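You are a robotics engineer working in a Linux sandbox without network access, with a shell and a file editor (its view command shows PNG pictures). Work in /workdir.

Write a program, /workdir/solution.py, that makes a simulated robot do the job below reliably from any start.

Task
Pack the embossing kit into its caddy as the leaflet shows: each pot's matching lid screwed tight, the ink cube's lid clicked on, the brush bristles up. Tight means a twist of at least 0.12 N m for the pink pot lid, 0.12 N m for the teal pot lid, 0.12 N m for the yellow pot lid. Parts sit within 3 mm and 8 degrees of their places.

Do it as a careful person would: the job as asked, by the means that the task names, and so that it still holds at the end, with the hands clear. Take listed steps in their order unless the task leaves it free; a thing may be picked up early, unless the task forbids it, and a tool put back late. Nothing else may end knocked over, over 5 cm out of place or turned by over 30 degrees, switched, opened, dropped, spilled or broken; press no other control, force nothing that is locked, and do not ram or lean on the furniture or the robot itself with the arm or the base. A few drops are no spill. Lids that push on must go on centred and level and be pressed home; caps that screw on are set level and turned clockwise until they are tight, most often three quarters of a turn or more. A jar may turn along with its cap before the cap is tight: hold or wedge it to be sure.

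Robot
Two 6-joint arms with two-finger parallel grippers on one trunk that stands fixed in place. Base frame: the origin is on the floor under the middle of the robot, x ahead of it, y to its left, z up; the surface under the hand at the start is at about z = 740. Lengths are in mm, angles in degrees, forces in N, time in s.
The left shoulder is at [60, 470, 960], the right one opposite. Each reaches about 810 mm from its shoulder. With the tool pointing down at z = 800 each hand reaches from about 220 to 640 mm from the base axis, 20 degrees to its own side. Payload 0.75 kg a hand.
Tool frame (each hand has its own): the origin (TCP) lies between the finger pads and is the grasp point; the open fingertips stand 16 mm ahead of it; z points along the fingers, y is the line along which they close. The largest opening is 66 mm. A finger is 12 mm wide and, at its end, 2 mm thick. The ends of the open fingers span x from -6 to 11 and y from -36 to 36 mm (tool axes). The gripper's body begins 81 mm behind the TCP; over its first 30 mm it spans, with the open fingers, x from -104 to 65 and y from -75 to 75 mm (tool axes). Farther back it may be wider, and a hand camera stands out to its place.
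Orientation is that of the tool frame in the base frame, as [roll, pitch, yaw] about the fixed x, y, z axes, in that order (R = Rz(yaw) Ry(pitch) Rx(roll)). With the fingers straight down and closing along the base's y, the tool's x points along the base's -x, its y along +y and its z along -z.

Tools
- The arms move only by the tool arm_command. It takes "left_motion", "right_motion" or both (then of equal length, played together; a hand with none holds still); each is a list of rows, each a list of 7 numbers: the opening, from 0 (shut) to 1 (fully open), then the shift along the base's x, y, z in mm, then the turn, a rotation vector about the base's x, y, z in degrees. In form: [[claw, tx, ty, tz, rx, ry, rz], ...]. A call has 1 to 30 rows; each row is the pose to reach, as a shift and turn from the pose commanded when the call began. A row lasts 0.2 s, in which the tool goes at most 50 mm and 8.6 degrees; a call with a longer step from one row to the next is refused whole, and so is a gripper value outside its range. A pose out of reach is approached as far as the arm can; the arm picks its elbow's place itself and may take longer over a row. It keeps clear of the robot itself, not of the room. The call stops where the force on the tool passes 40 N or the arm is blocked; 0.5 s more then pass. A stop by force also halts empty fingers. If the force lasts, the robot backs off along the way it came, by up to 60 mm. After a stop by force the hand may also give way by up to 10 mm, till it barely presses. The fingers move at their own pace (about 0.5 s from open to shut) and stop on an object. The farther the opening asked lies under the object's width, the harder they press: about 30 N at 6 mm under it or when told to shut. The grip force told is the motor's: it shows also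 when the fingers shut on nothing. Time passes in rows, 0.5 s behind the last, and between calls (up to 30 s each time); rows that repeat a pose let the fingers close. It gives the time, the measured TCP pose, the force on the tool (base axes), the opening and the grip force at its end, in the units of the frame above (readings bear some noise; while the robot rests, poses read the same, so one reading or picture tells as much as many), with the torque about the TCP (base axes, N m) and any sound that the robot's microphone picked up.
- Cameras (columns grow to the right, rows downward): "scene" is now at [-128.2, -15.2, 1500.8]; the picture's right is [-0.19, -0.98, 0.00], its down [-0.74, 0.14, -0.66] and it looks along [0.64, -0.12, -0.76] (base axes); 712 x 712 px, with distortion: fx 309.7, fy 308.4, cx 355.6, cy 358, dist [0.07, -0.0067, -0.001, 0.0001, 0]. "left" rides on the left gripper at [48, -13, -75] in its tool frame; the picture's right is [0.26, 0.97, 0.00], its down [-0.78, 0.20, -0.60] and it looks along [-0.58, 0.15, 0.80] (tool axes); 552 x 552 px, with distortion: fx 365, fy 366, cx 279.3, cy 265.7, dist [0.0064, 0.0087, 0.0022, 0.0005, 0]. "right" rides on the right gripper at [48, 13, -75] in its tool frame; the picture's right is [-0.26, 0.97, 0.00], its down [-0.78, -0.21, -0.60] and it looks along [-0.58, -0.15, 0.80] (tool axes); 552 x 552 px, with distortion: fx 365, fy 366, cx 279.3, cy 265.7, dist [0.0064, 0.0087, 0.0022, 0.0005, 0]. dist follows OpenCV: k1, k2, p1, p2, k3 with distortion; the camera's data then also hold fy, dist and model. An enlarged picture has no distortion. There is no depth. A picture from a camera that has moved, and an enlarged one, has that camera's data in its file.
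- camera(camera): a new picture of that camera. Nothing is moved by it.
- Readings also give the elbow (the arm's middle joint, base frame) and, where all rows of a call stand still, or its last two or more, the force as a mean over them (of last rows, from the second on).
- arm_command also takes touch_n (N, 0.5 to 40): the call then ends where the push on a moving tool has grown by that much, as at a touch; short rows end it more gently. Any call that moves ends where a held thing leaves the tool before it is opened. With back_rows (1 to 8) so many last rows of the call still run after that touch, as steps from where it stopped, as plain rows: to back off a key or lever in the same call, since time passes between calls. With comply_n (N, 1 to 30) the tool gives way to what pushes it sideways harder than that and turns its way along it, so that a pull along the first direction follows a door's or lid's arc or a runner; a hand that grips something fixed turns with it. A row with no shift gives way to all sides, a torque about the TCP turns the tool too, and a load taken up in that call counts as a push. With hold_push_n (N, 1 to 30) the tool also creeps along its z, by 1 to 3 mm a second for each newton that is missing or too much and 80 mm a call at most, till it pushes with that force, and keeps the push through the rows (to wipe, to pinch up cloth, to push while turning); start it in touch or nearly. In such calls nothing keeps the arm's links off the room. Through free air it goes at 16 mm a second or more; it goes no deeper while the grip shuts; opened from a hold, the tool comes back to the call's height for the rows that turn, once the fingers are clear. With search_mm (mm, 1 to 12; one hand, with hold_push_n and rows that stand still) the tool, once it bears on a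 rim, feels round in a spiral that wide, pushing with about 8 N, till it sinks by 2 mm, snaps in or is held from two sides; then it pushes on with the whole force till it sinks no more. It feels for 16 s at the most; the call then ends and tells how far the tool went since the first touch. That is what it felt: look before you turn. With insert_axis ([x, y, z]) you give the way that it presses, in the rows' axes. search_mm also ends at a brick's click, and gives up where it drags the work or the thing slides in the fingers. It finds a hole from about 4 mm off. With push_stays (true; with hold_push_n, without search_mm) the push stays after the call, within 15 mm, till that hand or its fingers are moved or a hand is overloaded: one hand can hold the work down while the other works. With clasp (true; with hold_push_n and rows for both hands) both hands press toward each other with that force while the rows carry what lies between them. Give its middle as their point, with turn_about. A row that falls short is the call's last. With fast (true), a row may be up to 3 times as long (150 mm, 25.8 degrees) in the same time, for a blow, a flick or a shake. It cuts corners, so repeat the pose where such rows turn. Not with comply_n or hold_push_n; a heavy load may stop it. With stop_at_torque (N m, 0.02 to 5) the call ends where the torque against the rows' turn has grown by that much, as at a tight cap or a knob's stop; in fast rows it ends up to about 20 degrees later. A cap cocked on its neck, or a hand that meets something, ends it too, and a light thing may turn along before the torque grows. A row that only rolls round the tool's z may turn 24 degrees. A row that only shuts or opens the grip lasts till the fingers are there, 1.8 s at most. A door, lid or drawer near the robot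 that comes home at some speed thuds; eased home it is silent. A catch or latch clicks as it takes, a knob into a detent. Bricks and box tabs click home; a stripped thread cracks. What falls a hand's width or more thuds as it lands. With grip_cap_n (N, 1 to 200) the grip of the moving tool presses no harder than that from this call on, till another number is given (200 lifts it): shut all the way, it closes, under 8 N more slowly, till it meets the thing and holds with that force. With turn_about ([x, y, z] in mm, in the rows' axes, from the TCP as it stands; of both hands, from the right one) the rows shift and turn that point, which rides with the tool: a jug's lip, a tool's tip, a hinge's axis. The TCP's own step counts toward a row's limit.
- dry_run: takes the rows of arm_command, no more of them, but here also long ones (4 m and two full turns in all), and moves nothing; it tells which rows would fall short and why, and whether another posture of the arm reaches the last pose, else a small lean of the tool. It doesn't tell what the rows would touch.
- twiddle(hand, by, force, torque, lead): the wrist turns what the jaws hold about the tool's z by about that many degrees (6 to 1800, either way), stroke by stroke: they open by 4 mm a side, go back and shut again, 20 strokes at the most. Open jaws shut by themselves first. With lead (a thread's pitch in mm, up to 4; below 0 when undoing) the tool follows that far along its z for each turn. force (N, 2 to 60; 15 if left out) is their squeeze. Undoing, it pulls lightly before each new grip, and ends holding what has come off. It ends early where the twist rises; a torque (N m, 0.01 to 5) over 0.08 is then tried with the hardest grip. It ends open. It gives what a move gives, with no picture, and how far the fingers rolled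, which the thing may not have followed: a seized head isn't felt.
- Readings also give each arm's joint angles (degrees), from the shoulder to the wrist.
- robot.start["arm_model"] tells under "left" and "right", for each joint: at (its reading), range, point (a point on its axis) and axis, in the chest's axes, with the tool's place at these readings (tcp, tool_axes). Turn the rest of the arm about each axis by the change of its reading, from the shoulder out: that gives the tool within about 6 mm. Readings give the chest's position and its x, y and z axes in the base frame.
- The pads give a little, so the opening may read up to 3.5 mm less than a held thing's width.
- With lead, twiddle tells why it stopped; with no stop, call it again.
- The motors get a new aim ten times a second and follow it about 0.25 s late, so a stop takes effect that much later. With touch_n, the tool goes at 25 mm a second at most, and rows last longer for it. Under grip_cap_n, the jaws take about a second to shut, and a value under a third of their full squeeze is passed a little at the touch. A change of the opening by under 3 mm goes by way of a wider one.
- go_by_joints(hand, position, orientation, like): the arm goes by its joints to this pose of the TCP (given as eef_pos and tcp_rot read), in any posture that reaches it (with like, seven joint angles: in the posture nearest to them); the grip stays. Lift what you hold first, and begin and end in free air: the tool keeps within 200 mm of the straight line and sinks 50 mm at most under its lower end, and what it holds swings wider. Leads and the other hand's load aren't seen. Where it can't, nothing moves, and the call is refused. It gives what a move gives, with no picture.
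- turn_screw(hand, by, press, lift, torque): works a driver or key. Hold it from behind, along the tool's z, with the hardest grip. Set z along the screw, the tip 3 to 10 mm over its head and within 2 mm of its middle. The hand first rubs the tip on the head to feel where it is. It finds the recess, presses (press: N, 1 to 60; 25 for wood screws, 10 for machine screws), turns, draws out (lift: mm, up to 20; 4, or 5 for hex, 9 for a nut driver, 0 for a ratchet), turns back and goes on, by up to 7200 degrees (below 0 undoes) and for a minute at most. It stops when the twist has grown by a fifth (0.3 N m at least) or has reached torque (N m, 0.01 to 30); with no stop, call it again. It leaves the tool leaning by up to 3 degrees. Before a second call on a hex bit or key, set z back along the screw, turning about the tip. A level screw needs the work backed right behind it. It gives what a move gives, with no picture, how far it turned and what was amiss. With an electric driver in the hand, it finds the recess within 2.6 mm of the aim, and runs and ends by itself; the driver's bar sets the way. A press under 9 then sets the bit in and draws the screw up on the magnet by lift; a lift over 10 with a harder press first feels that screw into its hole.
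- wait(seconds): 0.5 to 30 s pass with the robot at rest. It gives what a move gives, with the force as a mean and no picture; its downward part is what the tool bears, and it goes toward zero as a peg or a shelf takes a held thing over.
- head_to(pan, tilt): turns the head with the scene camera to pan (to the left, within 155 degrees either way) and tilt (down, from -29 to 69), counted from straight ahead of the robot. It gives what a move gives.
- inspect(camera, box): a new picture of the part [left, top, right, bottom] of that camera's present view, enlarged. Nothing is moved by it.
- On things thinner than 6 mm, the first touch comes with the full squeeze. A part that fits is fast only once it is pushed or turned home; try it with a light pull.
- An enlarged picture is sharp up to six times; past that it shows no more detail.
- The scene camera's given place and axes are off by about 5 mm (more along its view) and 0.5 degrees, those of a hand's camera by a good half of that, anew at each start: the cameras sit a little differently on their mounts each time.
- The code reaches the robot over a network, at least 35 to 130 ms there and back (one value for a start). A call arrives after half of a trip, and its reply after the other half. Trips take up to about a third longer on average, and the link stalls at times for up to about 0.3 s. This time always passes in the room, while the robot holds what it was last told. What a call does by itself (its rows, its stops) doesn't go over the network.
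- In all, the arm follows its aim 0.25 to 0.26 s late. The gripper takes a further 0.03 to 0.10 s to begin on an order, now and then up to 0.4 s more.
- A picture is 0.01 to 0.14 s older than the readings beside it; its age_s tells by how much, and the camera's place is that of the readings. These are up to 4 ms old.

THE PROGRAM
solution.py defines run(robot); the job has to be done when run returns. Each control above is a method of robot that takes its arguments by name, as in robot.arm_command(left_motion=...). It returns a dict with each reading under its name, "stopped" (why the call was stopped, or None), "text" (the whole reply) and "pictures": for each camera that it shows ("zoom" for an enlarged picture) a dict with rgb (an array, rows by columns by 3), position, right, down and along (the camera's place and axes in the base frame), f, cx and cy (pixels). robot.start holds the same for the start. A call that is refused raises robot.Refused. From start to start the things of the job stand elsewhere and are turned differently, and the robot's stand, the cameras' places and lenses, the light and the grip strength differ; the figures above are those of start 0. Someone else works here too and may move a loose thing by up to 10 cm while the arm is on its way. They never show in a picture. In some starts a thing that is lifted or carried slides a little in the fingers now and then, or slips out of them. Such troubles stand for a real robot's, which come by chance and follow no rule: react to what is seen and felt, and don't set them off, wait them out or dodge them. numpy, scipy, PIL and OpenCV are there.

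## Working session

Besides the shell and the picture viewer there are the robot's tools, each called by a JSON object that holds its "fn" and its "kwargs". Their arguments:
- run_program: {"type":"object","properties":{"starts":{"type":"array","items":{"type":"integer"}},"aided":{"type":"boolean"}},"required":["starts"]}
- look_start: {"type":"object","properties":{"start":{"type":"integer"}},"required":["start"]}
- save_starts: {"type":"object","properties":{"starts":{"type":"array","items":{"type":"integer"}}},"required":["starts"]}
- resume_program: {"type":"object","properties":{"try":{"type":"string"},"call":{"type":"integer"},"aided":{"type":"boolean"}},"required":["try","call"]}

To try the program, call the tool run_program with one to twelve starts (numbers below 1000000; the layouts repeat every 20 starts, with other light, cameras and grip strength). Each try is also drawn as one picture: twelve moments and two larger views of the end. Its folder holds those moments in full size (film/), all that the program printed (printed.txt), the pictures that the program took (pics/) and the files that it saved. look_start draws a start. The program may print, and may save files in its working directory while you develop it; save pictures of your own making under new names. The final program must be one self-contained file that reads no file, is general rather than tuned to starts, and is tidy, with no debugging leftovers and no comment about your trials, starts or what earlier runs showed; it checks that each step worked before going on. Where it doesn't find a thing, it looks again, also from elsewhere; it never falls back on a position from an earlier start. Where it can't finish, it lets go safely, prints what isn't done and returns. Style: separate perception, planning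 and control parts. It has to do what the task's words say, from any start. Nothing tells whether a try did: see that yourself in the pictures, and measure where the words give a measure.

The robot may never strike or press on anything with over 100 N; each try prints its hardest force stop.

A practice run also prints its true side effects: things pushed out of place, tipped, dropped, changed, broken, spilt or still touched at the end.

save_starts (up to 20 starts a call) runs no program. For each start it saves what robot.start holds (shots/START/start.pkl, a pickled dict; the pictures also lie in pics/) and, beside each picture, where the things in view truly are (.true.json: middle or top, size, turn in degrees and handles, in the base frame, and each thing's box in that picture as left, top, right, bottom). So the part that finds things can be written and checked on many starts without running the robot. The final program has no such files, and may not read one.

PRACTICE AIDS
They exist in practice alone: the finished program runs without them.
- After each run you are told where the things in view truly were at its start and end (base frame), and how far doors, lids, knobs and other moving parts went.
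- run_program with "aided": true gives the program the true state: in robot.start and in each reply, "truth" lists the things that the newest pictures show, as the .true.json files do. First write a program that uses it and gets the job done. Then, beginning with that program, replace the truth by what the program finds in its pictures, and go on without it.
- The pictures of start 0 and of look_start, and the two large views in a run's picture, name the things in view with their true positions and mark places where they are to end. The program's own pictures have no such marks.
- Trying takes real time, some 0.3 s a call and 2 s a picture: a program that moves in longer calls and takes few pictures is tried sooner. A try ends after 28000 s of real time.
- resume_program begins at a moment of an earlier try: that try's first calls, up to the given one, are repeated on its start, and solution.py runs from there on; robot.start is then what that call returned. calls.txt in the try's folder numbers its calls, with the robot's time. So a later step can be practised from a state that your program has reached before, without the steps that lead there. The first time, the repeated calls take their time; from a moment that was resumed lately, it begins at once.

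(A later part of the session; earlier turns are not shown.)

View /workdir/v/o.png

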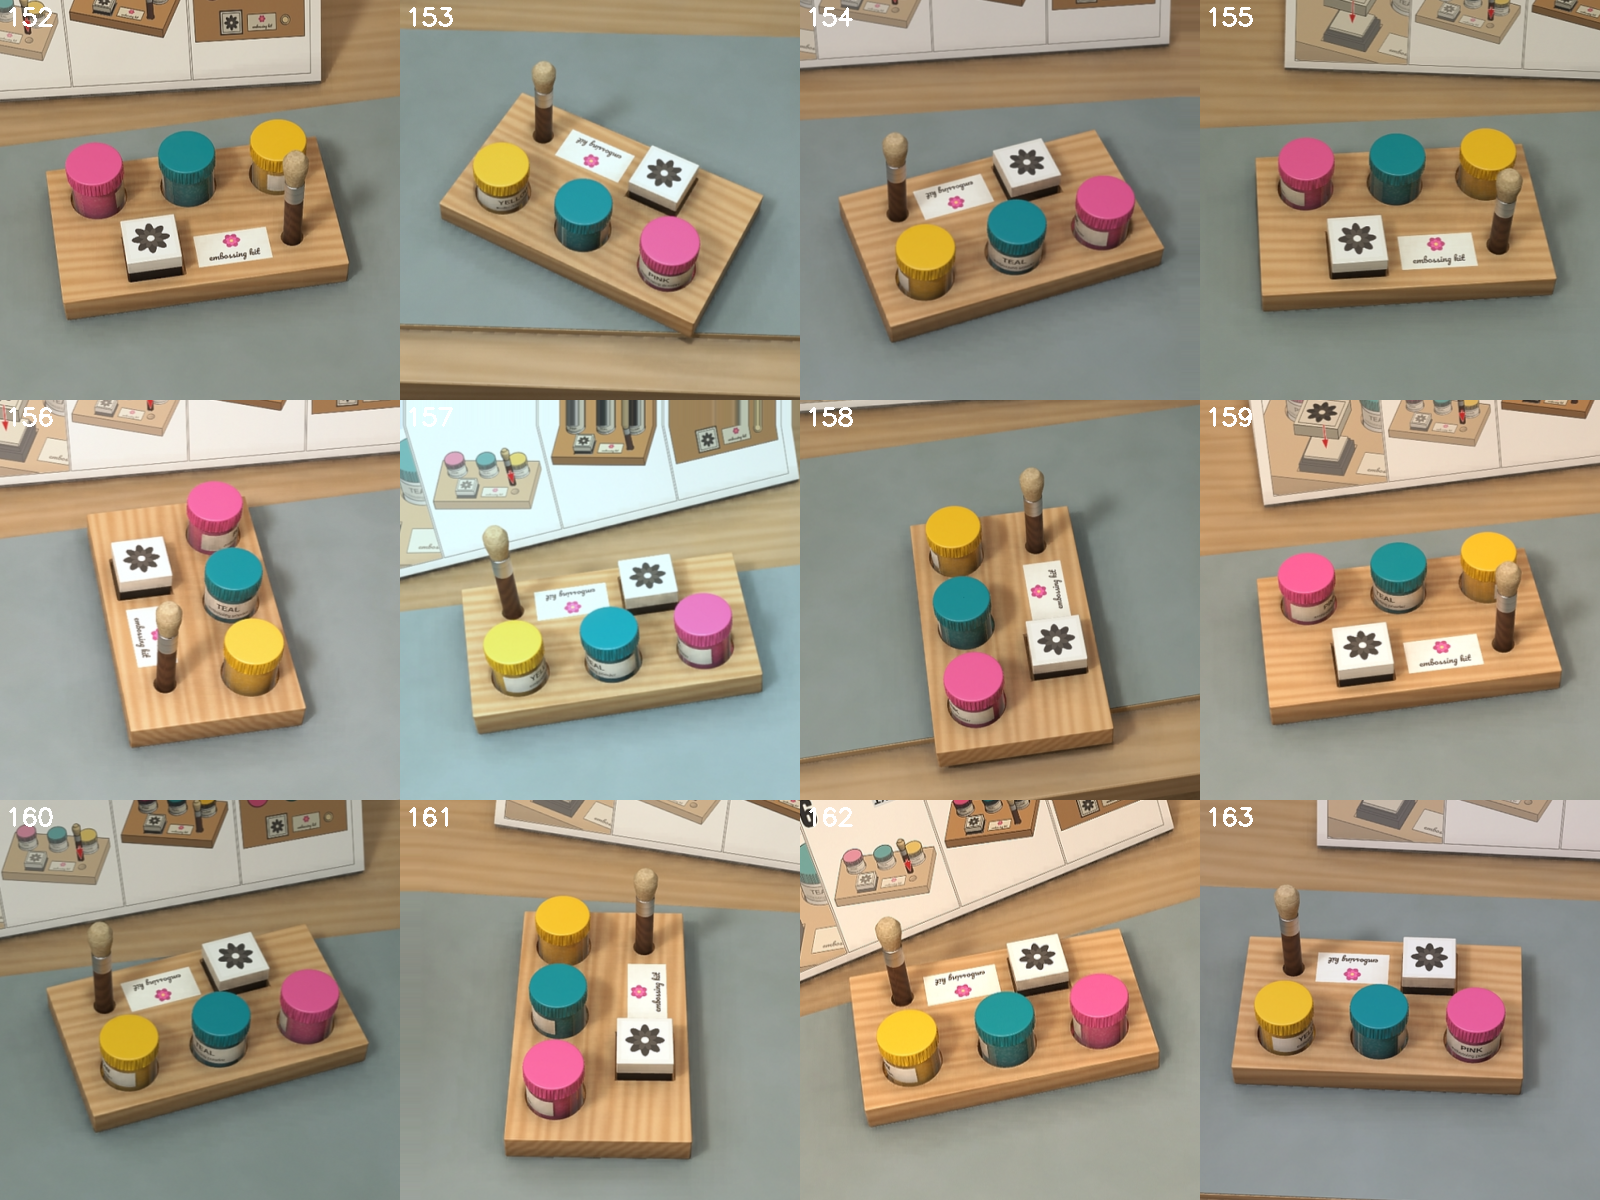

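```bash
cd /workdir && cat src/a_base.py src/b_kin.py src/c_shapes.py
```

```text
"""Pack the embossing kit into its caddy."""
import contextlib
import copy
import itertools
import re
from collections import Counter
from typing import NamedTuple

import numpy as np
import cv2
from scipy.optimize import least_squares
from scipy.spatial.transform import Rotation

X, Y, Z = np.eye(3)
COMPASS = np.array([[np.cos(angle), np.sin(angle)] for angle in np.arange(16) * np.pi / 8])


class Setback(Exception):
    """A step went wrong; the job goes on with a new look at the table."""


def unit(v):
    v = np.asarray(v, float)
    return v / (np.linalg.norm(v, axis=-1, keepdims=True) + 1e-12)


def grid(*ranges):
    return np.array([*itertools.product(*ranges)], float)


def turn(vector):
    """Rotation matrix of a rotation vector in degrees."""
    return cv2.Rodrigues(np.radians(np.asarray(vector, float)))[0]


def turn_of(matrix):
    return Rotation.from_matrix(matrix[:3, :3]).as_rotvec(degrees=True)


def pose(position=(0, 0, 0), rotation=np.eye(3)):
    result = np.eye(4)
    result[:3, :3], result[:3, 3] = rotation, position
    return result


def inverse(frame):
    return pose(-frame[:3, :3].T @ frame[:3, 3], frame[:3, :3].T)


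def apply(frame, points):
    return np.asarray(points, float) @ frame[:3, :3].T + frame[:3, 3]


def nudged(frame, step):
    """The frame shifted by step[:3] and turned about its own origin by step[3:], in outer axes."""
    step = np.r_[step, np.zeros(6 - len(step))]
    return pose(frame[:3, 3] + step[:3], turn(step[3:]) @ frame[:3, :3])


def step_between(start, goal):
    """The step for which nudged(start, step) is the goal."""
    return np.r_[goal[:3, 3] - start[:3, 3], turn_of(goal[:3, :3] @ start[:3, :3].T)]


def about(point, vector):
    """The motion that turns about a point."""
    return pose(point, turn(vector)) @ pose(-point)


def lean(frame):
    """The angle between a frame's z axis and the vertical."""
    return np.degrees(np.arccos(np.clip(frame[2, 2], -1, 1)))


# ---------------------------------------------------------------- kinematics

FLANGE = np.array([[0.0, 0, 1], [0, 1, 0], [-1, 0, 0]])     # tool axes when the arm points straight ahead


class Chain:
    """An arm with a spherical wrist. Angles count the same way round for both arms."""

    def __init__(self, model, chest):
        points = np.array(model["point"]) + chest
        self.shoulder = points[1]
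        upper = points[3] - points[1]
        self.upper = np.linalg.norm(upper)
        self.fore = np.linalg.norm(points[5] - points[3])
        self.hand = np.linalg.norm(np.array(model["tcp"]) + chest - points[5])
        outward = np.cross(model["axis"][1], Z)
        self.crook = np.degrees(np.arctan2(upper @ outward, upper[2])) - model["at"][1]

    def links(self, q):
        """The joints' axes, a point on each, and the tool's pose."""
        rotation, axes = np.eye(3), []
        for axis, angle in zip((Z, Y, Y, X, Y, X), q - np.array([0, 0, 90, 0, 0, 0])):
            axes.append(rotation @ axis)
            rotation = rotation @ turn(axis * angle)
        elbow = self.shoulder + turn(axes[1] * (q[1] + self.crook)) @ Z * self.upper
        wrist = elbow + axes[3] * self.fore
        points = [self.shoulder, self.shoulder, elbow, wrist, wrist, wrist]
        return np.array(axes), np.array(points), pose(wrist + axes[5] * self.hand, rotation @ FLANGE)

    def forward(self, q):
        return self.links(q)[2]

    def solve(self, frame, reserve=0.2):
        """Joint angles for a tool pose, with the elbow up, the wrist bent down and some reach in reserve."""
        x, y, z = frame[:3, 3] - frame[:3, 2] * self.hand - self.shoulder
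        span = np.clip(np.linalg.norm([x, y, z]), 50, self.upper + self.fore - reserve)
        at_shoulder = np.arccos((self.upper ** 2 + span ** 2 - self.fore ** 2) / (2 * self.upper * span))
        at_wrist = np.arccos((self.fore ** 2 + span ** 2 - self.upper ** 2) / (2 * self.fore * span))
        rise = np.arctan2(z, np.hypot(x, y))
        waist, lift, pitch = np.degrees([np.arctan2(y, x), np.pi / 2 - rise - at_shoulder, at_wrist - rise])
        lift -= self.crook
        rest = (turn(Z * waist) @ turn(Y * pitch)).T @ frame[:3, :3] @ FLANGE.T
        wrist = [np.arctan2(rest[1, 0], -rest[2, 0]), np.arccos(np.clip(rest[0, 0], -1, 1)),
                 np.arctan2(rest[0, 1], rest[0, 2])]
        return np.r_[waist, lift, pitch - lift + 90, np.degrees(wrist)]

    def slopes(self, q, point):
        """Shift of a point of the tool and turn of the tool per degree of each joint."""
        axes, points, tool = self.links(q)
        return np.r_[np.radians(np.cross(axes, apply(tool, point) - points)).T, axes.T]


def pose_read(reply, side):
    rotation = Rotation.from_euler("xyz", reply[f"{side}_tcp_rot"], degrees=True)
    return pose(reply[f"{side}_eef_pos"], rotation.as_matrix())


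def pose_of_camera(picture):
    axes = np.array([picture["right"], picture["down"], picture["along"]]).T
    return pose(picture["position"], Rotation.from_matrix(axes).as_matrix())


class ArmModel:
    """Where tool and hand camera truly are at given joint readings."""

    ERROR_SIZES = np.array([1.2, 0.7, 0.7, 3, 3, 4] + [12, 12, 3] + [3] * 3 + [0.4] * 3)

    def __init__(self, start, side):
        self.side = side
        self.chain = Chain(start["arm_model"][side], np.array(start["chest position"]))
        self.mount = inverse(pose_read(start, side)) @ pose_of_camera(start["pictures"][side])
        self.errors = np.zeros(15)      # of the joints' zeros, the shoulder's place and the camera's mount

    def tool(self, q):
        return nudged(self.chain.forward(q + self.errors[:6]), self.errors[6:9])

    def camera(self, q):
        return self.tool(q) @ nudged(self.mount, self.errors[9:])

    def joints(self, tool):
        return self.chain.solve(nudged(tool, -self.errors[6:9]), 4) - self.errors[:6]

    def joints_for_shift(self, q, point, shift, joints, facing=None):
        """Joint angles that shift a point of the tool with some joints only, turning the tool least."""
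        q, weights = q.copy(), np.array([10, 10, 10, 1, 1, 3])
        place = apply(self.tool(q), point) + shift
        facing = self.tool(q) if facing is None else facing
        for _ in range(3):
            miss = np.r_[place - apply(self.tool(q), point), step_between(self.tool(q), facing)[3:]]
            slopes = self.chain.slopes(q + self.errors[:6], point)[:, joints]
            q[joints] += np.linalg.lstsq(slopes * weights[:, None], miss * weights, rcond=None)[0]
        return q


# ---------------------------------------------------------------- perception: what the things look like

TABLE = 740.0
OPENING = 66.0
OTHER, PINK, TEAL, YELLOW, BLACK, WHITE, GREY, BROWN, RED, WOOD, SLATE, UNSEEN = range(12)
POWDERS = {"pink": PINK, "teal": TEAL, "yellow": YELLOW}

# The mix of red, green and blue that rises at an edge of each colour; all zero stands for any change.
ANY_CHANGE, BRIGHTER = np.zeros(3), np.ones(3) / 3
RISING = {PINK: (0.6, -1, 0.4), TEAL: (-1, 0.5, 0.5), YELLOW: (-0.3, 1.3, -1), BLACK: -BRIGHTER,
          WHITE: (0, 0.3, 0.7), BROWN: -BRIGHTER, RED: (0.9, -1.2, 0), WOOD: (1, 0, -1), SLATE: (-1, 0, 1)}

# How a colour that is seen (column) bears out a colour that is expected (row).
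BEARS_OUT = 2 * np.eye(12) - 1
BEARS_OUT[:, UNSEEN] = BEARS_OUT[OTHER] = 0
BEARS_OUT[[BLACK, SLATE], GREY] = 0
BEARS_OUT[np.ix_([PINK, TEAL, YELLOW], [WHITE, GREY, BLACK])] = 0.2, 0.2, 0
BEARS_OUT[WHITE, GREY] = 0.7
BEARS_OUT[GREY, WHITE] = 1
BEARS_OUT[GREY, [SLATE, WOOD]] = BEARS_OUT[BROWN, [BLACK, RED]] = 0
BEARS_OUT[[RED, WOOD], BROWN] = 0.7, 0.3
BEARS_OUT[YELLOW, WOOD] = BEARS_OUT[PINK, BROWN] = 0


def edge(points, tangents, inward, rising, weight=1.0):
    """Rows of edge samples: place, direction, the way in which a colour mix rises, that mix, and a weight."""
    rows = np.empty((len(points), 13))
    rows[:, :3], rows[:, 3:6], rows[:, 6:9], rows[:, 9:12], rows[:, 12] = points, tangents, inward, rising, weight
    return rows


def spread_over(low, high, spacing):
    count = max(1, round((high - low) / spacing))
    return low + (np.arange(count) + 0.5) / count * (high - low)


class Solid:
    """An upright cylinder (given one width) or box (given two) between two heights."""

    def __init__(self, width, low, high, colour=OTHER, at=(0, 0), top=None, weight=1.0, shaded=False):
        self.round = np.isscalar(width)
        self.half = np.r_[np.broadcast_to(width, 2), high - low] / 2
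        self.centre = np.r_[at, (low + high) / 2]
        self.colour, self.top, self.weight = colour, top or colour, weight
        self.shaded = shaded        # whether a hand's shadow may take its colour away
        self.spacing = max(2.2, self.half[:2].max() / 18)
        self.corners = self.contour()
        following = np.roll(self.corners, -1, 0)
        self.rim, self.tangents = (self.corners + following) / 2, unit(following - self.corners)
        self.outward = np.cross(self.tangents, Z)

    def contour(self):
        if self.round:
            angle = spread_over(0, 2 * np.pi, self.spacing / self.half[0])
            return np.c_[np.cos(angle), np.sin(angle), 0 * angle] * self.half[0]
        corners = np.array([[1, 1, 0], [-1, 1, 0], [-1, -1, 0], [1, -1, 0], [1, 1, 0]]) * self.half
        return np.vstack([np.linspace(a, b, int(np.linalg.norm(b - a) / self.spacing) + 1, endpoint=False)
                          for a, b in zip(corners, corners[1:])])

    def distance(self, points):
        local = np.abs(points - self.centre)
        if self.round:
            local = np.stack([np.hypot(local[..., 0], local[..., 1]), local[..., 2]], -1)
        beyond = local - self.half[-local.shape[-1]:]
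        return np.sqrt(np.sum(np.maximum(beyond, 0) ** 2, -1)) + np.minimum(beyond.max(-1), 0)

    def blocks(self, points, eye, margin=0.0):
        """Which of the points it hides from the eye, when widened by a margin."""
        start, way = points - self.centre, eye - points + 1e-9
        half = self.half + [margin, margin, 0]
        near, far = np.sort([(-half - start) / way, (half - start) / way], 0)
        if self.round:
            a, b, c = (np.sum(u[:, :2] * v[:, :2], 1) for u, v in ((way, way), (start, way), (start, start)))
            root = np.sqrt(np.maximum(b * b - a * (c - half[0] ** 2), 0))
            near[:, :2], far[:, :2] = ((-b - root) / a)[:, None], ((-b + root) / a)[:, None]
        return far.min(1) > np.maximum(near.max(1), 1e-5)

    def side_faces(self, eye):
        return np.sum((eye - self.centre - self.rim) * self.outward, 1) > 0

    def top_edge(self, rising, weight):
        return edge(self.centre + self.rim + Z * self.half, self.tangents, -self.outward, rising, weight)

    def edges(self, eye):
        """Samples along its outline and creases as the eye sees them."""
        faces, rows = self.side_faces(eye), []
        rising = {} if self.shaded and np.linalg.norm(eye) < 130 else RISING
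        side = rising.get(self.colour, ANY_CHANGE)
        for normal, colour in ((Z, self.top), (-Z, self.colour)):
            points = self.centre + self.rim + normal * self.half
            if (eye - points[0]) @ normal > 0:
                rows.append(edge(points, self.tangents, -self.outward, rising.get(colour, ANY_CHANGE), self.weight))
                if self.half[2] < 1:
                    rows[-1][:, 12] *= min(1, 3 * unit(eye - self.centre) @ normal)
                elif colour == self.colour:
                    rows[-1][faces, 9:] = np.r_[ANY_CHANGE, 0.3 * self.weight]
            elif self.half[2] > 1:
                rows.append(edge(points, self.tangents, -normal, side, self.weight)[faces])
        if self.half[2] > 1:
            heights = spread_over(-self.half[2], self.half[2], self.spacing)[:, None] * Z
            rows += [edge(self.centre + corner + heights, Z, -unit(corner), side, self.weight)
                     for corner in self.corners[faces != np.roll(faces, 1)]]
        return np.vstack(rows + [np.empty((0, 13))])

    def skin(self, spacing):
        """Rows of samples of its surface: place, normal and colour."""
        contour = self.corners[:, :2].astype(np.float32)
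        spots = grid(*(spread_over(-half, half, spacing) for half in self.half[:2]))
        inside = [(x, y, 0) for x, y in spots if cv2.pointPolygonTest(contour, (x, y), True) > 0.6]
        rows = [np.r_[point + normal * self.half, normal, colour]
                for normal, colour in ((Z, self.top), (-Z, self.colour)) for point in inside]
        if self.half[2] > spacing / 4:
            rows += [np.r_[self.rim[i] + z * Z, self.outward[i], self.colour]
                     for i in spread_over(0, len(self.rim), spacing / self.spacing).astype(int)
                     for z in spread_over(-self.half[2], self.half[2], spacing)]
        return np.reshape(rows, (-1, 7)) + np.r_[self.centre, np.zeros(4)]

    def cage(self):
        """Points on its two rims and round its middle."""
        return np.vstack([self.centre + self.corners + share * Z * self.half for share in (-1, 0, 1)])


class Flower(Solid):
    """The eight petals printed on the ink cube's lid."""

    def contour(self):
        angle = np.arange(64) * np.pi / 32
        radius = self.half[0] * np.tile([1, 0.96, 0.87, 0.75, 0.62, 0.75, 0.87, 0.96], 8)
        return np.c_[np.cos(angle), np.sin(angle), 0 * angle] * radius[:, None]


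class Thing:
    """A thing on the table: the solids that are seen, those that are touched, and its believed pose."""

    def __init__(self, name, solids, hull=None):
        self.name, self.solids, self.hull = name, solids, hull or solids[:1]
        self.height = max(solid.centre[2] + solid.half[2] for solid in self.hull)
        for solid in {*self.solids, *self.hull}:
            solid.centre[2] -= self.height / 2
        self.colour, self.round, self.breadth = solids[0].top, self.hull[0].round, 2 * self.hull[0].half[0]
        self.cage = np.vstack([solid.cage() for solid in self.hull])
        self.radius = np.linalg.norm(self.cage, axis=1).max()
        self.skins = [solid.skin(1.5 * solids[0].spacing) for solid in solids]
        self.frame = None
        self.blanks = 0     # how often in a row a close look at it has failed

    def distance(self, points):
        local = apply(inverse(self.frame), points)
        return np.min([solid.distance(local) for solid in self.hull], 0)

    def blocks(self, points, eye):
        local, eye = apply(inverse(self.frame), points + Z), apply(inverse(self.frame), eye)
        return np.any([solid.blocks(local, eye, 1.5) for solid in self.solids], 0)

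    def unhidden(self, groups, eye):
        """Of each solid's samples, those that the thing's other solids leave in view."""
        for solid, rows in zip(self.solids, groups):
            for other in self.solids:
                if other is not solid:
                    rows = rows[~other.blocks(rows[:, :3], eye)]
            yield rows

    def edges(self, eye):
        rows = np.vstack([*self.unhidden([solid.edges(eye) for solid in self.solids], eye)])
        return rows[rows[:, 12] > 0]

    def skin(self, eye):
        facing = [rows[np.sum((eye - rows[:, :3]) * rows[:, 3:6], 1) > 0] for rows in self.skins]
        return np.vstack([*self.unhidden(facing, eye)])

    def resting(self, spot, attitude):
        return pose(spot - Z * (self.cage @ attitude[2]).min(), attitude)

    def attitudes(self):
        """The ways in which it may be found turned."""
        return [turn(Z * yaw) for yaw in range(0, 180, 10)]

    def fallen_attitudes(self):
        """Groups of further ways, each less likely than the one before."""
        return []


class Leaflet(Thing):
    LEAN = 63

    def __init__(self):
        super().__init__("leaflet", [Solid((297, 420), 0, 1.5, WHITE)])

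    def attitudes(self):
        return [turn(Z * yaw) @ turn(-Y * self.LEAN) for yaw in range(-40, 41, 10)]


class Caddy(Thing):
    FLOOR = -4.0
    WELLS = {PINK: (-70, 31), TEAL: (0, 31), YELLOW: (70, 31)}
    POCKET, BRUSH_HOLE = (-36, -33), (70, -33)

    def __init__(self):
        super().__init__("caddy", [Solid((216, 130), 0, 22, WOOD, weight=0.7),
                                   Solid((56.4, 30.4), 22, 22.5, WHITE, (24, -35.05), weight=0.7)])
        holes = [(41.5, at) for at in self.WELLS.values()]
        holes += [(np.full(2, 41.6), self.POCKET), (14.6, self.BRUSH_HOLE)]
        self.throats = [Solid(width, self.FLOOR, 9.7, at=at) for width, at in holes]
        self.mouths = [Solid(width + 0.8, 10.9, 11, at=at) for width, at in holes]
        self.spots = [Solid(31.6, self.FLOOR, self.FLOOR + 0.6, colour, at) for colour, at in self.WELLS.items()]

    def edges(self, eye):
        rows = [super().edges(eye)]
        rows += [hole.top_edge(-BRIGHTER, 0.4)[~hole.side_faces(eye)] for hole in self.throats]
        rows += [hole.top_edge(-BRIGHTER, 0.4)[hole.side_faces(eye)] for hole in self.mouths]
        for spot, mouth in zip(self.spots, self.mouths):
            ring = spot.top_edge(RISING[spot.colour], 1)
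            rows.append(ring[mouth.blocks(ring[:, :3], eye, -2)])
        return np.vstack(rows)

    def attitudes(self):
        return [turn(Z * yaw) for yaw in range(0, 360, 15)]


class Part(Thing):
    """A part of the kit. It belongs with its foot at a place of the caddy, perhaps on top of another part."""

    def __init__(self, name, solids, hull, place, entry, grip, bite=4.4, pitch=0, under=None):
        super().__init__(name, solids, hull)
        self.place, self.under = np.array(place) + Z * self.height / 2, under
        self.foot = -Z * self.height / 2
        self.entry = entry                      # how far above its place it meets the rim
        self.grip = self.foot + Z * grip        # where it is held
        self.bite = bite                        # how far the fingertips reach past that
        self.pitch = pitch                      # the slant at which it is best held
        self.width = 2 * min(self.hull, key=lambda solid: solid.distance(self.grip)).half[1]
        self.likes = [pose(rotation=turn(Z * yaw)) for yaw in range(0, 360, 15 if self.round else 90)]
        self.mishaps = Counter()                # how often each way of handling it has gone wrong
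        self.fastened = False                   # of a lid: whether it is screwed tight or clicked on
        self.turned = 0                         # of a screw lid: how far it has been turned on its pot,
        self.heights = []                       # and how high it has been seen meanwhile

    def attitudes(self):
        return [turn(Z * yaw) for yaw in range(0, 1 if self.round else 90, 10)]

    def fallen_attitudes(self):
        def tipped(angles, apart):
            return [turn(Z * bearing) @ turn(Y * angle) @ attitude
                    for angle, bearing in grid(angles, range(0, 360, apart)) for attitude in self.attitudes()[::3]]

        upside_down = [turn(Y * 180) @ attitude for attitude in self.attitudes()[::2]]
        lying = [turn(Z * yaw) @ turn(Y * 90) for yaw in range(0, 360, 15)]
        return [tipped([17], 30) + lying + upside_down, tipped([40, 65, 115, 140, 163], 30)]

    def nearest_like(self, frame, other):
        """Of the poses in which it looks as it does in this one, that which is nearest to another."""
        return max((frame @ like for like in self.likes), key=lambda same: np.sum(same[:3, :3] * other[:3, :3]))


def make_pot(name, colour):
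    solids = [Solid(37.3, 3.4, 36, colour, weight=0.5), Solid(32, 33, 44.3, colour, weight=0.4, shaded=True),
              Solid(35.5, 47.6, 47.9, GREY, weight=0.6), Solid(26.1, 47.9, 48, colour, weight=1.5)]
    pot = Part(f"{name} pot", solids, [Solid(40, 0, 38), Solid(36, 38, 48)],
               (*Caddy.WELLS[colour], Caddy.FLOOR), entry=15, grip=25, bite=7.4)
    beside_label = np.abs(pot.skins[0][:, 2]) > 8
    pot.skins[0] = pot.skins[0][beside_label]
    return pot


def make_lid(name, pot):
    return Part(f"{name} lid", [Solid(42.6, 0.7, 11.5, pot.colour)], [Solid(43, 0, 12)],
                (*Caddy.WELLS[pot.colour], Caddy.FLOOR + 39), entry=9, grip=5.5, under=pot)


LID_HOLLOW = Solid(37, -6, -6).top_edge(-BRIGHTER, 1)       # the inner edge of a screw lid's rim


def make_cube():
    solids = [Solid((39, 39), 0, 23, BLACK), Solid((36.6, 36.6), 23, 26.3, BLACK, weight=0.2),
              Solid((32.5, 32.5), 26.3, 28.4, WHITE, weight=1.5, shaded=True)]
    return Part("ink cube", solids, solids, (*Caddy.POCKET, Caddy.FLOOR), entry=15, grip=17)


def make_cube_lid(cube):
    solids = [Solid((40.6, 40.6), 0, 12, GREY, top=WHITE), Flower(27.7, 12, 12.1, BLACK)]
    return Part("ink cube lid", solids, None, (*Caddy.POCKET, Caddy.FLOOR + 22), entry=7, grip=5.5, under=cube)


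def make_brush():
    solids = [Solid(13.6, 0, 59, BROWN), Solid(14.2, 59, 76, GREY, weight=0.5),
              Solid(16, 76, 94, WOOD, weight=0), Solid(10, 94, 99, WOOD, weight=0)]
    return Part("brush", solids, solids, (*Caddy.BRUSH_HOLE, Caddy.FLOOR), entry=15, grip=68, pitch=30)


FINGERTIP = 15.4


def finger_corners(gap, side, length=35.4):
    """The corners of a finger's wedge in the tool frame: four at the tip, four farther back."""
    tip = np.array([[-1.6, 0, FINGERTIP], [8.4, 0, FINGERTIP], [8.4, 1.2, FINGERTIP], [-1.6, 1.2, FINGERTIP]])
    root = np.array([[-13.8, 3.2, -20], [12, 3.2, -20], [15.7, 15.9, -20], [-13.8, 15.9, -20]])
    return (np.vstack([tip, tip + (root - tip) * length / 35.4]) + Y * gap / 2) * [1, side, 1]


def finger_edges(gap, eye):
    """Samples along the outlines of both fingers."""
    faces = [(0, 1, 2, 3), (0, 1, 5, 4), (1, 2, 6, 5), (2, 3, 7, 6), (3, 0, 4, 7)]
    rows = []
    for side in (1, -1):
        corners, seen = finger_corners(gap, side), {}
        for face in faces:
            a, b, c, d = corners[list(face)]
            normal, middle = np.cross(c - a, d - b), (a + b + c + d) / 4
            seen[face] = (normal @ (middle - corners.mean(0))) * (normal @ (eye - middle)) > 0
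        for one, other in itertools.combinations(faces, 2):
            if set(one) & set(other) and seen[one] != seen[other]:
                a, b = corners[list(set(one) & set(other))]
                shares = spread_over(0.05, 0.95, 1.5 / np.linalg.norm(b - a))[:, None]
                rows.append(edge(a + shares * (b - a), unit(b - a), unit(corners.mean(0) - (a + b) / 2), -BRIGHTER))
    return np.vstack(rows)
```

```bash
cd /workdir && cat src/d_views.py
```

```text
# ---------------------------------------------------------------- perception: fitting things to pictures

BOARD_RGB = np.array([136, 150, 152])
FOUND = 0.5         # the least quality of a fit that is believed


class View:
    """A picture with its lens, its colours balanced, and the believed pose of its camera."""

    def __init__(self, picture, frame, gain=np.ones(3)):
        self.rgb = cv2.GaussianBlur((picture["rgb"] * gain).astype(np.float32), (0, 0), 0.8)
        self.focal = np.array([picture["f"], picture.get("fy", picture["f"])])
        self.centre = np.array([picture["cx"], picture["cy"]])
        self.dist = picture.get("dist")
        self.frame, self.gain = frame, gain
        self.tones, self.colours = np.log(self.rgb + 30), self.name_colours()

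    @property
    def eye(self):
        return self.frame[:3, 3]

    def name_colours(self):
        red, green, blue = cv2.split(self.rgb)
        overexposed = red > 248 * self.gain[0]
        red = np.where(overexposed, np.maximum(red, 1.13 * green), red)
        hue, vivid, bright = cv2.split(cv2.cvtColor(cv2.merge([red, green, blue]), cv2.COLOR_RGB2HSV))
        rules = [(bright < 0.5, UNSEEN),
                 ((hue > 280) & (hue < 356) & (vivid > 0.22) & (bright > 50), PINK),
                 ((hue > 160) & (hue < 205) & (vivid > 0.3) & (bright > 28), TEAL),
                 ((hue > 35) & (hue < 70) & (vivid > np.interp(hue, [35, 42, 50], [0.68, 0.46, 0.3]))
                  & (bright > 50), YELLOW),
                 ((hue < 24) & (vivid > 0.33) & (bright > 115), RED),
                 (((hue > 350) | (hue < np.where(bright < 100, 30, 25))) & (vivid > 0.33) & (bright > 30), BROWN),
                 ((hue < 20) & (vivid > 0.18) & (bright > 60) & (bright < 150), BROWN),
                 ((bright < 50) | (bright < 90) & (vivid < 0.25), BLACK),
                 ((hue < 55) & (vivid > 0.22), WOOD),
                 ((hue > 120) & (hue < 240) & (vivid > 0.04) & (bright < 185), SLATE),
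                 ((vivid < 0.22) & (bright > 170), WHITE),
                 (vivid < 0.22, GREY)]
        return np.select(*zip(*rules), OTHER).astype(np.uint8)

    def pixels(self, points):
        local = apply(inverse(self.frame), points)
        xy = np.clip(local[..., :2] / np.maximum(local[..., 2:], 1.0), -9, 9)
        if self.dist is not None:
            x, y = xy[..., 0], xy[..., 1]
            k1, k2, p1, p2, k3 = self.dist
            r2 = np.minimum(x * x + y * y, 3.0)
            radial = 1 + r2 * (k1 + r2 * (k2 + r2 * k3))
            xy = np.stack([x * radial + 2 * p1 * x * y + p2 * (r2 + 2 * x * x),
                           y * radial + 2 * p2 * x * y + p1 * (r2 + 2 * y * y)], -1)
        return xy * self.focal + self.centre

    def scale(self, point):
        """Pixels per millimetre at a point."""
        return self.focal[0] / max(apply(inverse(self.frame), point)[2], 30)

    def moved(self, frame, shift, plane):
        """The frame moved in a plane (two columns) so that its picture shifts by so many pixels."""
        slopes = self.pixels(frame[:3, 3] + plane.T) - self.pixels(frame[:3, 3])
        return nudged(frame, plane @ np.linalg.lstsq(slopes.T, shift, rcond=None)[0])

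    def tones_at(self, pixels):
        return cv2.remap(self.tones, pixels.astype(np.float32), None, cv2.INTER_LINEAR)

    def rgb_at(self, points):
        """The colours of those of the points that are in view."""
        pixels = self.pixels(points)[None].astype(np.float32)
        return cv2.remap(self.rgb, pixels, None, cv2.INTER_NEAREST)[self.colours_at(pixels) != UNSEEN]

    def colours_at(self, pixels):
        return cv2.remap(self.colours, pixels.astype(np.float32), None, cv2.INTER_NEAREST, borderValue=UNSEEN)

    def placed(self, frame):
        view = copy.copy(self)
        view.frame = frame
        return view

    def blind_to(self, *colours):
        view = copy.copy(self)
        view.colours = np.where(np.isin(self.colours, colours), UNSEEN, self.colours).astype(np.uint8)
        return view

    def without(self, clouds, margin=1):
        """The same view with whatever lies within these clouds of points left out."""
        view = copy.copy(self)
        view.colours = self.colours.copy()
        for points in clouds:
            outline = cv2.convexHull(self.pixels(points).astype(np.int32))
            cv2.fillConvexPoly(view.colours, outline, UNSEEN)
            cv2.polylines(view.colours, [outline], True, UNSEEN, int(2 * margin))
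        return view


def spread_of(shift, turn_angle):
    """Covariance of a pose from standard deviations along and about the three axes."""
    return np.diag(np.r_[np.broadcast_to(shift, 3), np.broadcast_to(turn_angle, 3)].astype(float) ** 2)


def spread_along(step):
    step = np.r_[step, np.zeros(6 - len(step))]
    return np.outer(step, step)


def fuse(frame, spread, other, other_spread):
    """Two estimates of a pose made into one."""
    trust = spread @ np.linalg.inv(spread + other_spread)
    return nudged(frame, trust @ step_between(frame, other))


def edge_pixels(view, frame, edges):
    """Where the samples fall in the picture, and their inward normals there."""
    at = view.pixels(apply(frame, edges[:, :3]))
    along = view.pixels(apply(frame, edges[:, :3] + 0.2 * edges[:, 3:6])) - at
    inward = view.pixels(apply(frame, edges[:, :3] + 0.2 * edges[:, 6:9])) - at
    normal = unit(np.c_[-along[:, 1], along[:, 0]])
    return at, normal * np.sign(np.sum(normal * inward, 1))[:, None]


def edge_contrast(view, edges, at, normal, reach):
    """Relative rise of each sample's colour mix across the given pixels (samples x places x 2)."""
    inner, outer = at + reach * normal[:, None], at - reach * normal[:, None]
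    change = view.tones_at(inner) - view.tones_at(outer)
    rise = np.maximum(change @ edges[:, 9:12, None].astype(np.float32), 0)[..., 0]
    any_change = ~edges[:, 9:12].any(1)
    rise[any_change] = np.sqrt(change[any_change] ** 2 @ BRIGHTER)
    seen = (view.colours_at(inner) != UNSEEN) & (view.colours_at(outer) != UNSEEN)
    return seen * rise, seen


def shifts_within(radius, stride):
    ticks = np.arange(-int(radius / stride), int(radius / stride) + 1) * stride
    return np.stack(np.meshgrid(ticks, ticks), -1).reshape(-1, 2)


def edge_match(view, frame, edges, shifts, stride):
    """Per shift, how well the picture's edges bear out the samples (-0.25 to 0.75)."""
    at, normal = edge_pixels(view, frame, edges)
    rise, seen = edge_contrast(view, edges, at[:, None] + shifts, normal, stride * 0.9)
    return edges[:, 12] @ (rise ** 2 / (rise ** 2 + 0.2 ** 2) - 0.25 * seen) / edges[:, 12].sum()


def best_shifted(view, frames, edges, radius):
    """Of some poses, each shifted across the picture, the one whose edges match best."""
    stride = max(2.0, radius / 12)
    shifts = shifts_within(radius, stride)
    scores = np.array([edge_match(view, frame, edges, shifts, stride) for frame in frames])
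    which, shift = np.unravel_index(np.argmax(scores), scores.shape)
    return view.moved(frames[which], shifts[shift], view.frame[:3, :2])


def edge_equations(view, frame, edges, width):
    """Per sample: how a step of the pose moves it, how far the picture's edge lies from it, and how sure that is."""
    at, normal = edge_pixels(view, frame, edges)
    offsets = np.linspace(-2.5, 2.5, 21) * width
    rise, seen = edge_contrast(view, edges, at[:, None] + offsets[:, None] * normal[:, None], normal,
                               max(1.0, width / 3))
    pull = rise ** 4 * np.exp(-0.5 * (offsets / width) ** 2)
    miss = pull @ offsets / (pull.sum(1) + 1e-12)
    peak = pull.max(1) ** 0.5
    visible = seen[:, 6:15].all(1)
    sure = peak / (peak + 0.04 ** 2) * visible / (1 + (miss / (0.7 * width)) ** 4)
    # The edges that weigh most lie on glossy tops, where glare may wipe them out.
    visible &= (sure > 0.5) | (edges[:, 12] <= 1) | (view.colours_at(at[None])[0] != WHITE)
    points = apply(frame, edges[:, :3])
    slopes = np.sum((view.pixels(points[:, None] + 0.1 * np.eye(3)) - at[:, None]) * normal[:, None], 2) / 0.1
    return np.c_[slopes, np.radians(np.cross(points - frame[:3, 3], slopes))], miss, sure, visible


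class Fit:
    """A pose fitted to a picture: its covariance and the share of the expected edges that were found."""

    def __init__(self, frame, spread=None, support=0.0):
        self.frame, self.spread, self.support = frame, spread, support
        self.likeness = self.shown = 0.0        # how well the colours agree, and the share that is in view
        self.doubt = self.credit = 0.0          # how far it would float, and how usual its attitude is

    @property
    def quality(self):
        return (self.support + min(self.likeness, 2 * self.support)) / 2 * min(1.0, 0.5 + self.shown) - self.doubt

    @property
    def merit(self):
        return self.quality + self.credit * (self.quality > FOUND)


def fit_edges(view, outline, frame, expected, freedom, width):
    """Move an outline onto the picture's edges, searching ever more narrowly."""
    restraint = np.linalg.inv(freedom)
    for width in [*np.geomspace(max(width, 2), 2, 2 + int(np.log2(max(width, 2)))), 2]:
        edges = outline(frame)
        if len(edges) < 12:
            return Fit(frame)
        for _ in range(4):
            slopes, miss, sure, visible = edge_equations(view, frame, edges, width)
            weight = sure * edges[:, 12] / width ** 2
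            information = slopes.T @ (slopes * weight[:, None]) + restraint
            push = slopes.T @ (weight * miss) + restraint @ step_between(frame, expected)
            frame = nudged(frame, np.linalg.solve(information, push))
    spread = np.linalg.inv(information) + spread_of(0.2, 0.15)
    return Fit(frame, spread, (sure > 0.5) @ edges[:, 12] / (visible @ edges[:, 12] + 2))


def colour_match(view, thing, frame, skin, shifts):
    """Per shift, how well the picture's colours bear out the thing (-1 to 1), and the share that is in view."""
    points = apply(frame, skin[:, :3])
    weight = np.sum(unit(view.eye - points) * (skin[:, 3:6] @ frame[:3, :3].T), 1) * (skin[:, 6] != OTHER)
    weight /= weight.sum() + 1e-9
    seen = view.colours_at(view.pixels(points)[:, None] + shifts)
    outline = view.pixels(apply(frame, thing.cage))
    around = outline[np.argmax(outline @ COMPASS.T, 0)] + COMPASS * view.scale(frame[:3, 3]) * (1 + thing.radius / 10)
    around = np.vstack([around, (around + np.roll(around, 1, 0)) / 2])
    spill = np.mean(view.colours_at(around[:, None] + shifts) == thing.colour, 0)
    return weight @ BEARS_OUT[skin[:, 6:].astype(int), seen] - 0.7 * spill, weight @ (seen != UNSEEN)


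def in_view(view, frame, rows, others):
    """The rows whose points are not hidden behind other things."""
    way = unit(view.eye - frame[:3, 3])
    reach = np.linalg.norm(rows[:, :3], axis=1).max(initial=0)
    for other in others:
        if np.linalg.norm(np.cross(other.frame[:3, 3] - frame[:3, 3], way)) < reach + other.radius:
            rows = rows[~other.blocks(apply(frame, rows[:, :3]), view.eye)]
    return rows


def fit_thing(view, thing, frame, others, leeway, freedom=spread_of(12, 12), variants=(), width=12):
    """Fit a thing that lies within some millimetres of a pose, or of variants of it, and judge the fit."""
    def outline(at):
        return in_view(view, frame, thing.edges(apply(inverse(at), view.eye)), others)

    radius, edges = leeway * view.scale(frame[:3, 3]), outline(frame)
    if len(edges) < 12:
        return Fit(frame)
    start = best_shifted(view, [frame, *variants], edges, radius)
    fit = fit_edges(view, outline, start, pose(frame[:3, 3], start[:3, :3]), freedom, min(radius / 2, width))
    whole = thing.skin(apply(inverse(fit.frame), view.eye))
    skin = in_view(view, frame, whole, others)
    if fit.spread is None or len(skin) < 5:
        return Fit(frame)
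    match, shown = colour_match(view, thing, fit.frame, skin, np.zeros((1, 2)))
    fit.likeness, fit.shown = match[0] / max(shown[0], 0.1), shown[0] * len(skin) / len(whole)
    fit.spread += spread_along((fit.frame[:3, 3] - view.eye) * 0.4 / thing.breadth) + spread_of(0, 15 / thing.radius)
    return fit


def by_its_hollow(view, frame):
    """A screw lid's pose or that turned over, by whether the view shows its hollow."""
    facing = frame[:3, 2] @ unit(view.eye - frame[:3, 3])
    top_seen, hollow_seen = (frame, frame @ pose(rotation=turn(X * 180)))[::1 if facing > 0 else -1]
    at, normal = edge_pixels(view, hollow_seen, LID_HOLLOW)
    darker, seen = edge_contrast(view, LID_HOLLOW, at[:, None], normal, 1.3 * view.scale(frame[:3, 3]))
    if abs(facing) < 0.3 or seen.mean() < 0.5:
        return frame
    return hollow_seen if np.median(darker[seen]) > (0.25 if facing > 0 else 0.12) else top_seen


def likely_poses(view, thing, attitudes, spots, cell, count=6):
    """The poses in the cells round some spots at which the picture suits the thing best."""
    found = []
    for spot in spots:
        middle = spot + Z * thing.height / 4
        stride = 0.075 * cell * view.scale(middle)
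        shifts = shifts_within(8.5 * stride, stride)
        if np.mean(view.colours_at(view.pixels(middle) + shifts[None]) == thing.colour) < 0.02:
            continue
        for attitude in attitudes:
            frame = thing.resting(spot, attitude)
            eye = apply(inverse(frame), view.eye)
            skin = thing.skin(eye)
            match = colour_match(view, thing, frame, skin[::1 + len(skin) // 200], shifts)[0]
            if match.max() < -0.5:
                break
            if match.max() > 0:
                near = shifts[match > 0]
                match = match[match > 0] + 2 * edge_match(view, frame, thing.edges(eye), near, stride)
                found.append((match.max(), frame, near[np.argmax(match)]))
    found.sort(key=lambda entry: -entry[0])
    poses = []
    for _, frame, shift in found[:60]:
        frame = view.moved(frame, shift, np.eye(3)[:, :2])
        if all(np.linalg.norm(step_between(frame, other)) > 25 for other in poses):
            poses.append(frame)
    return poses[:count]
```

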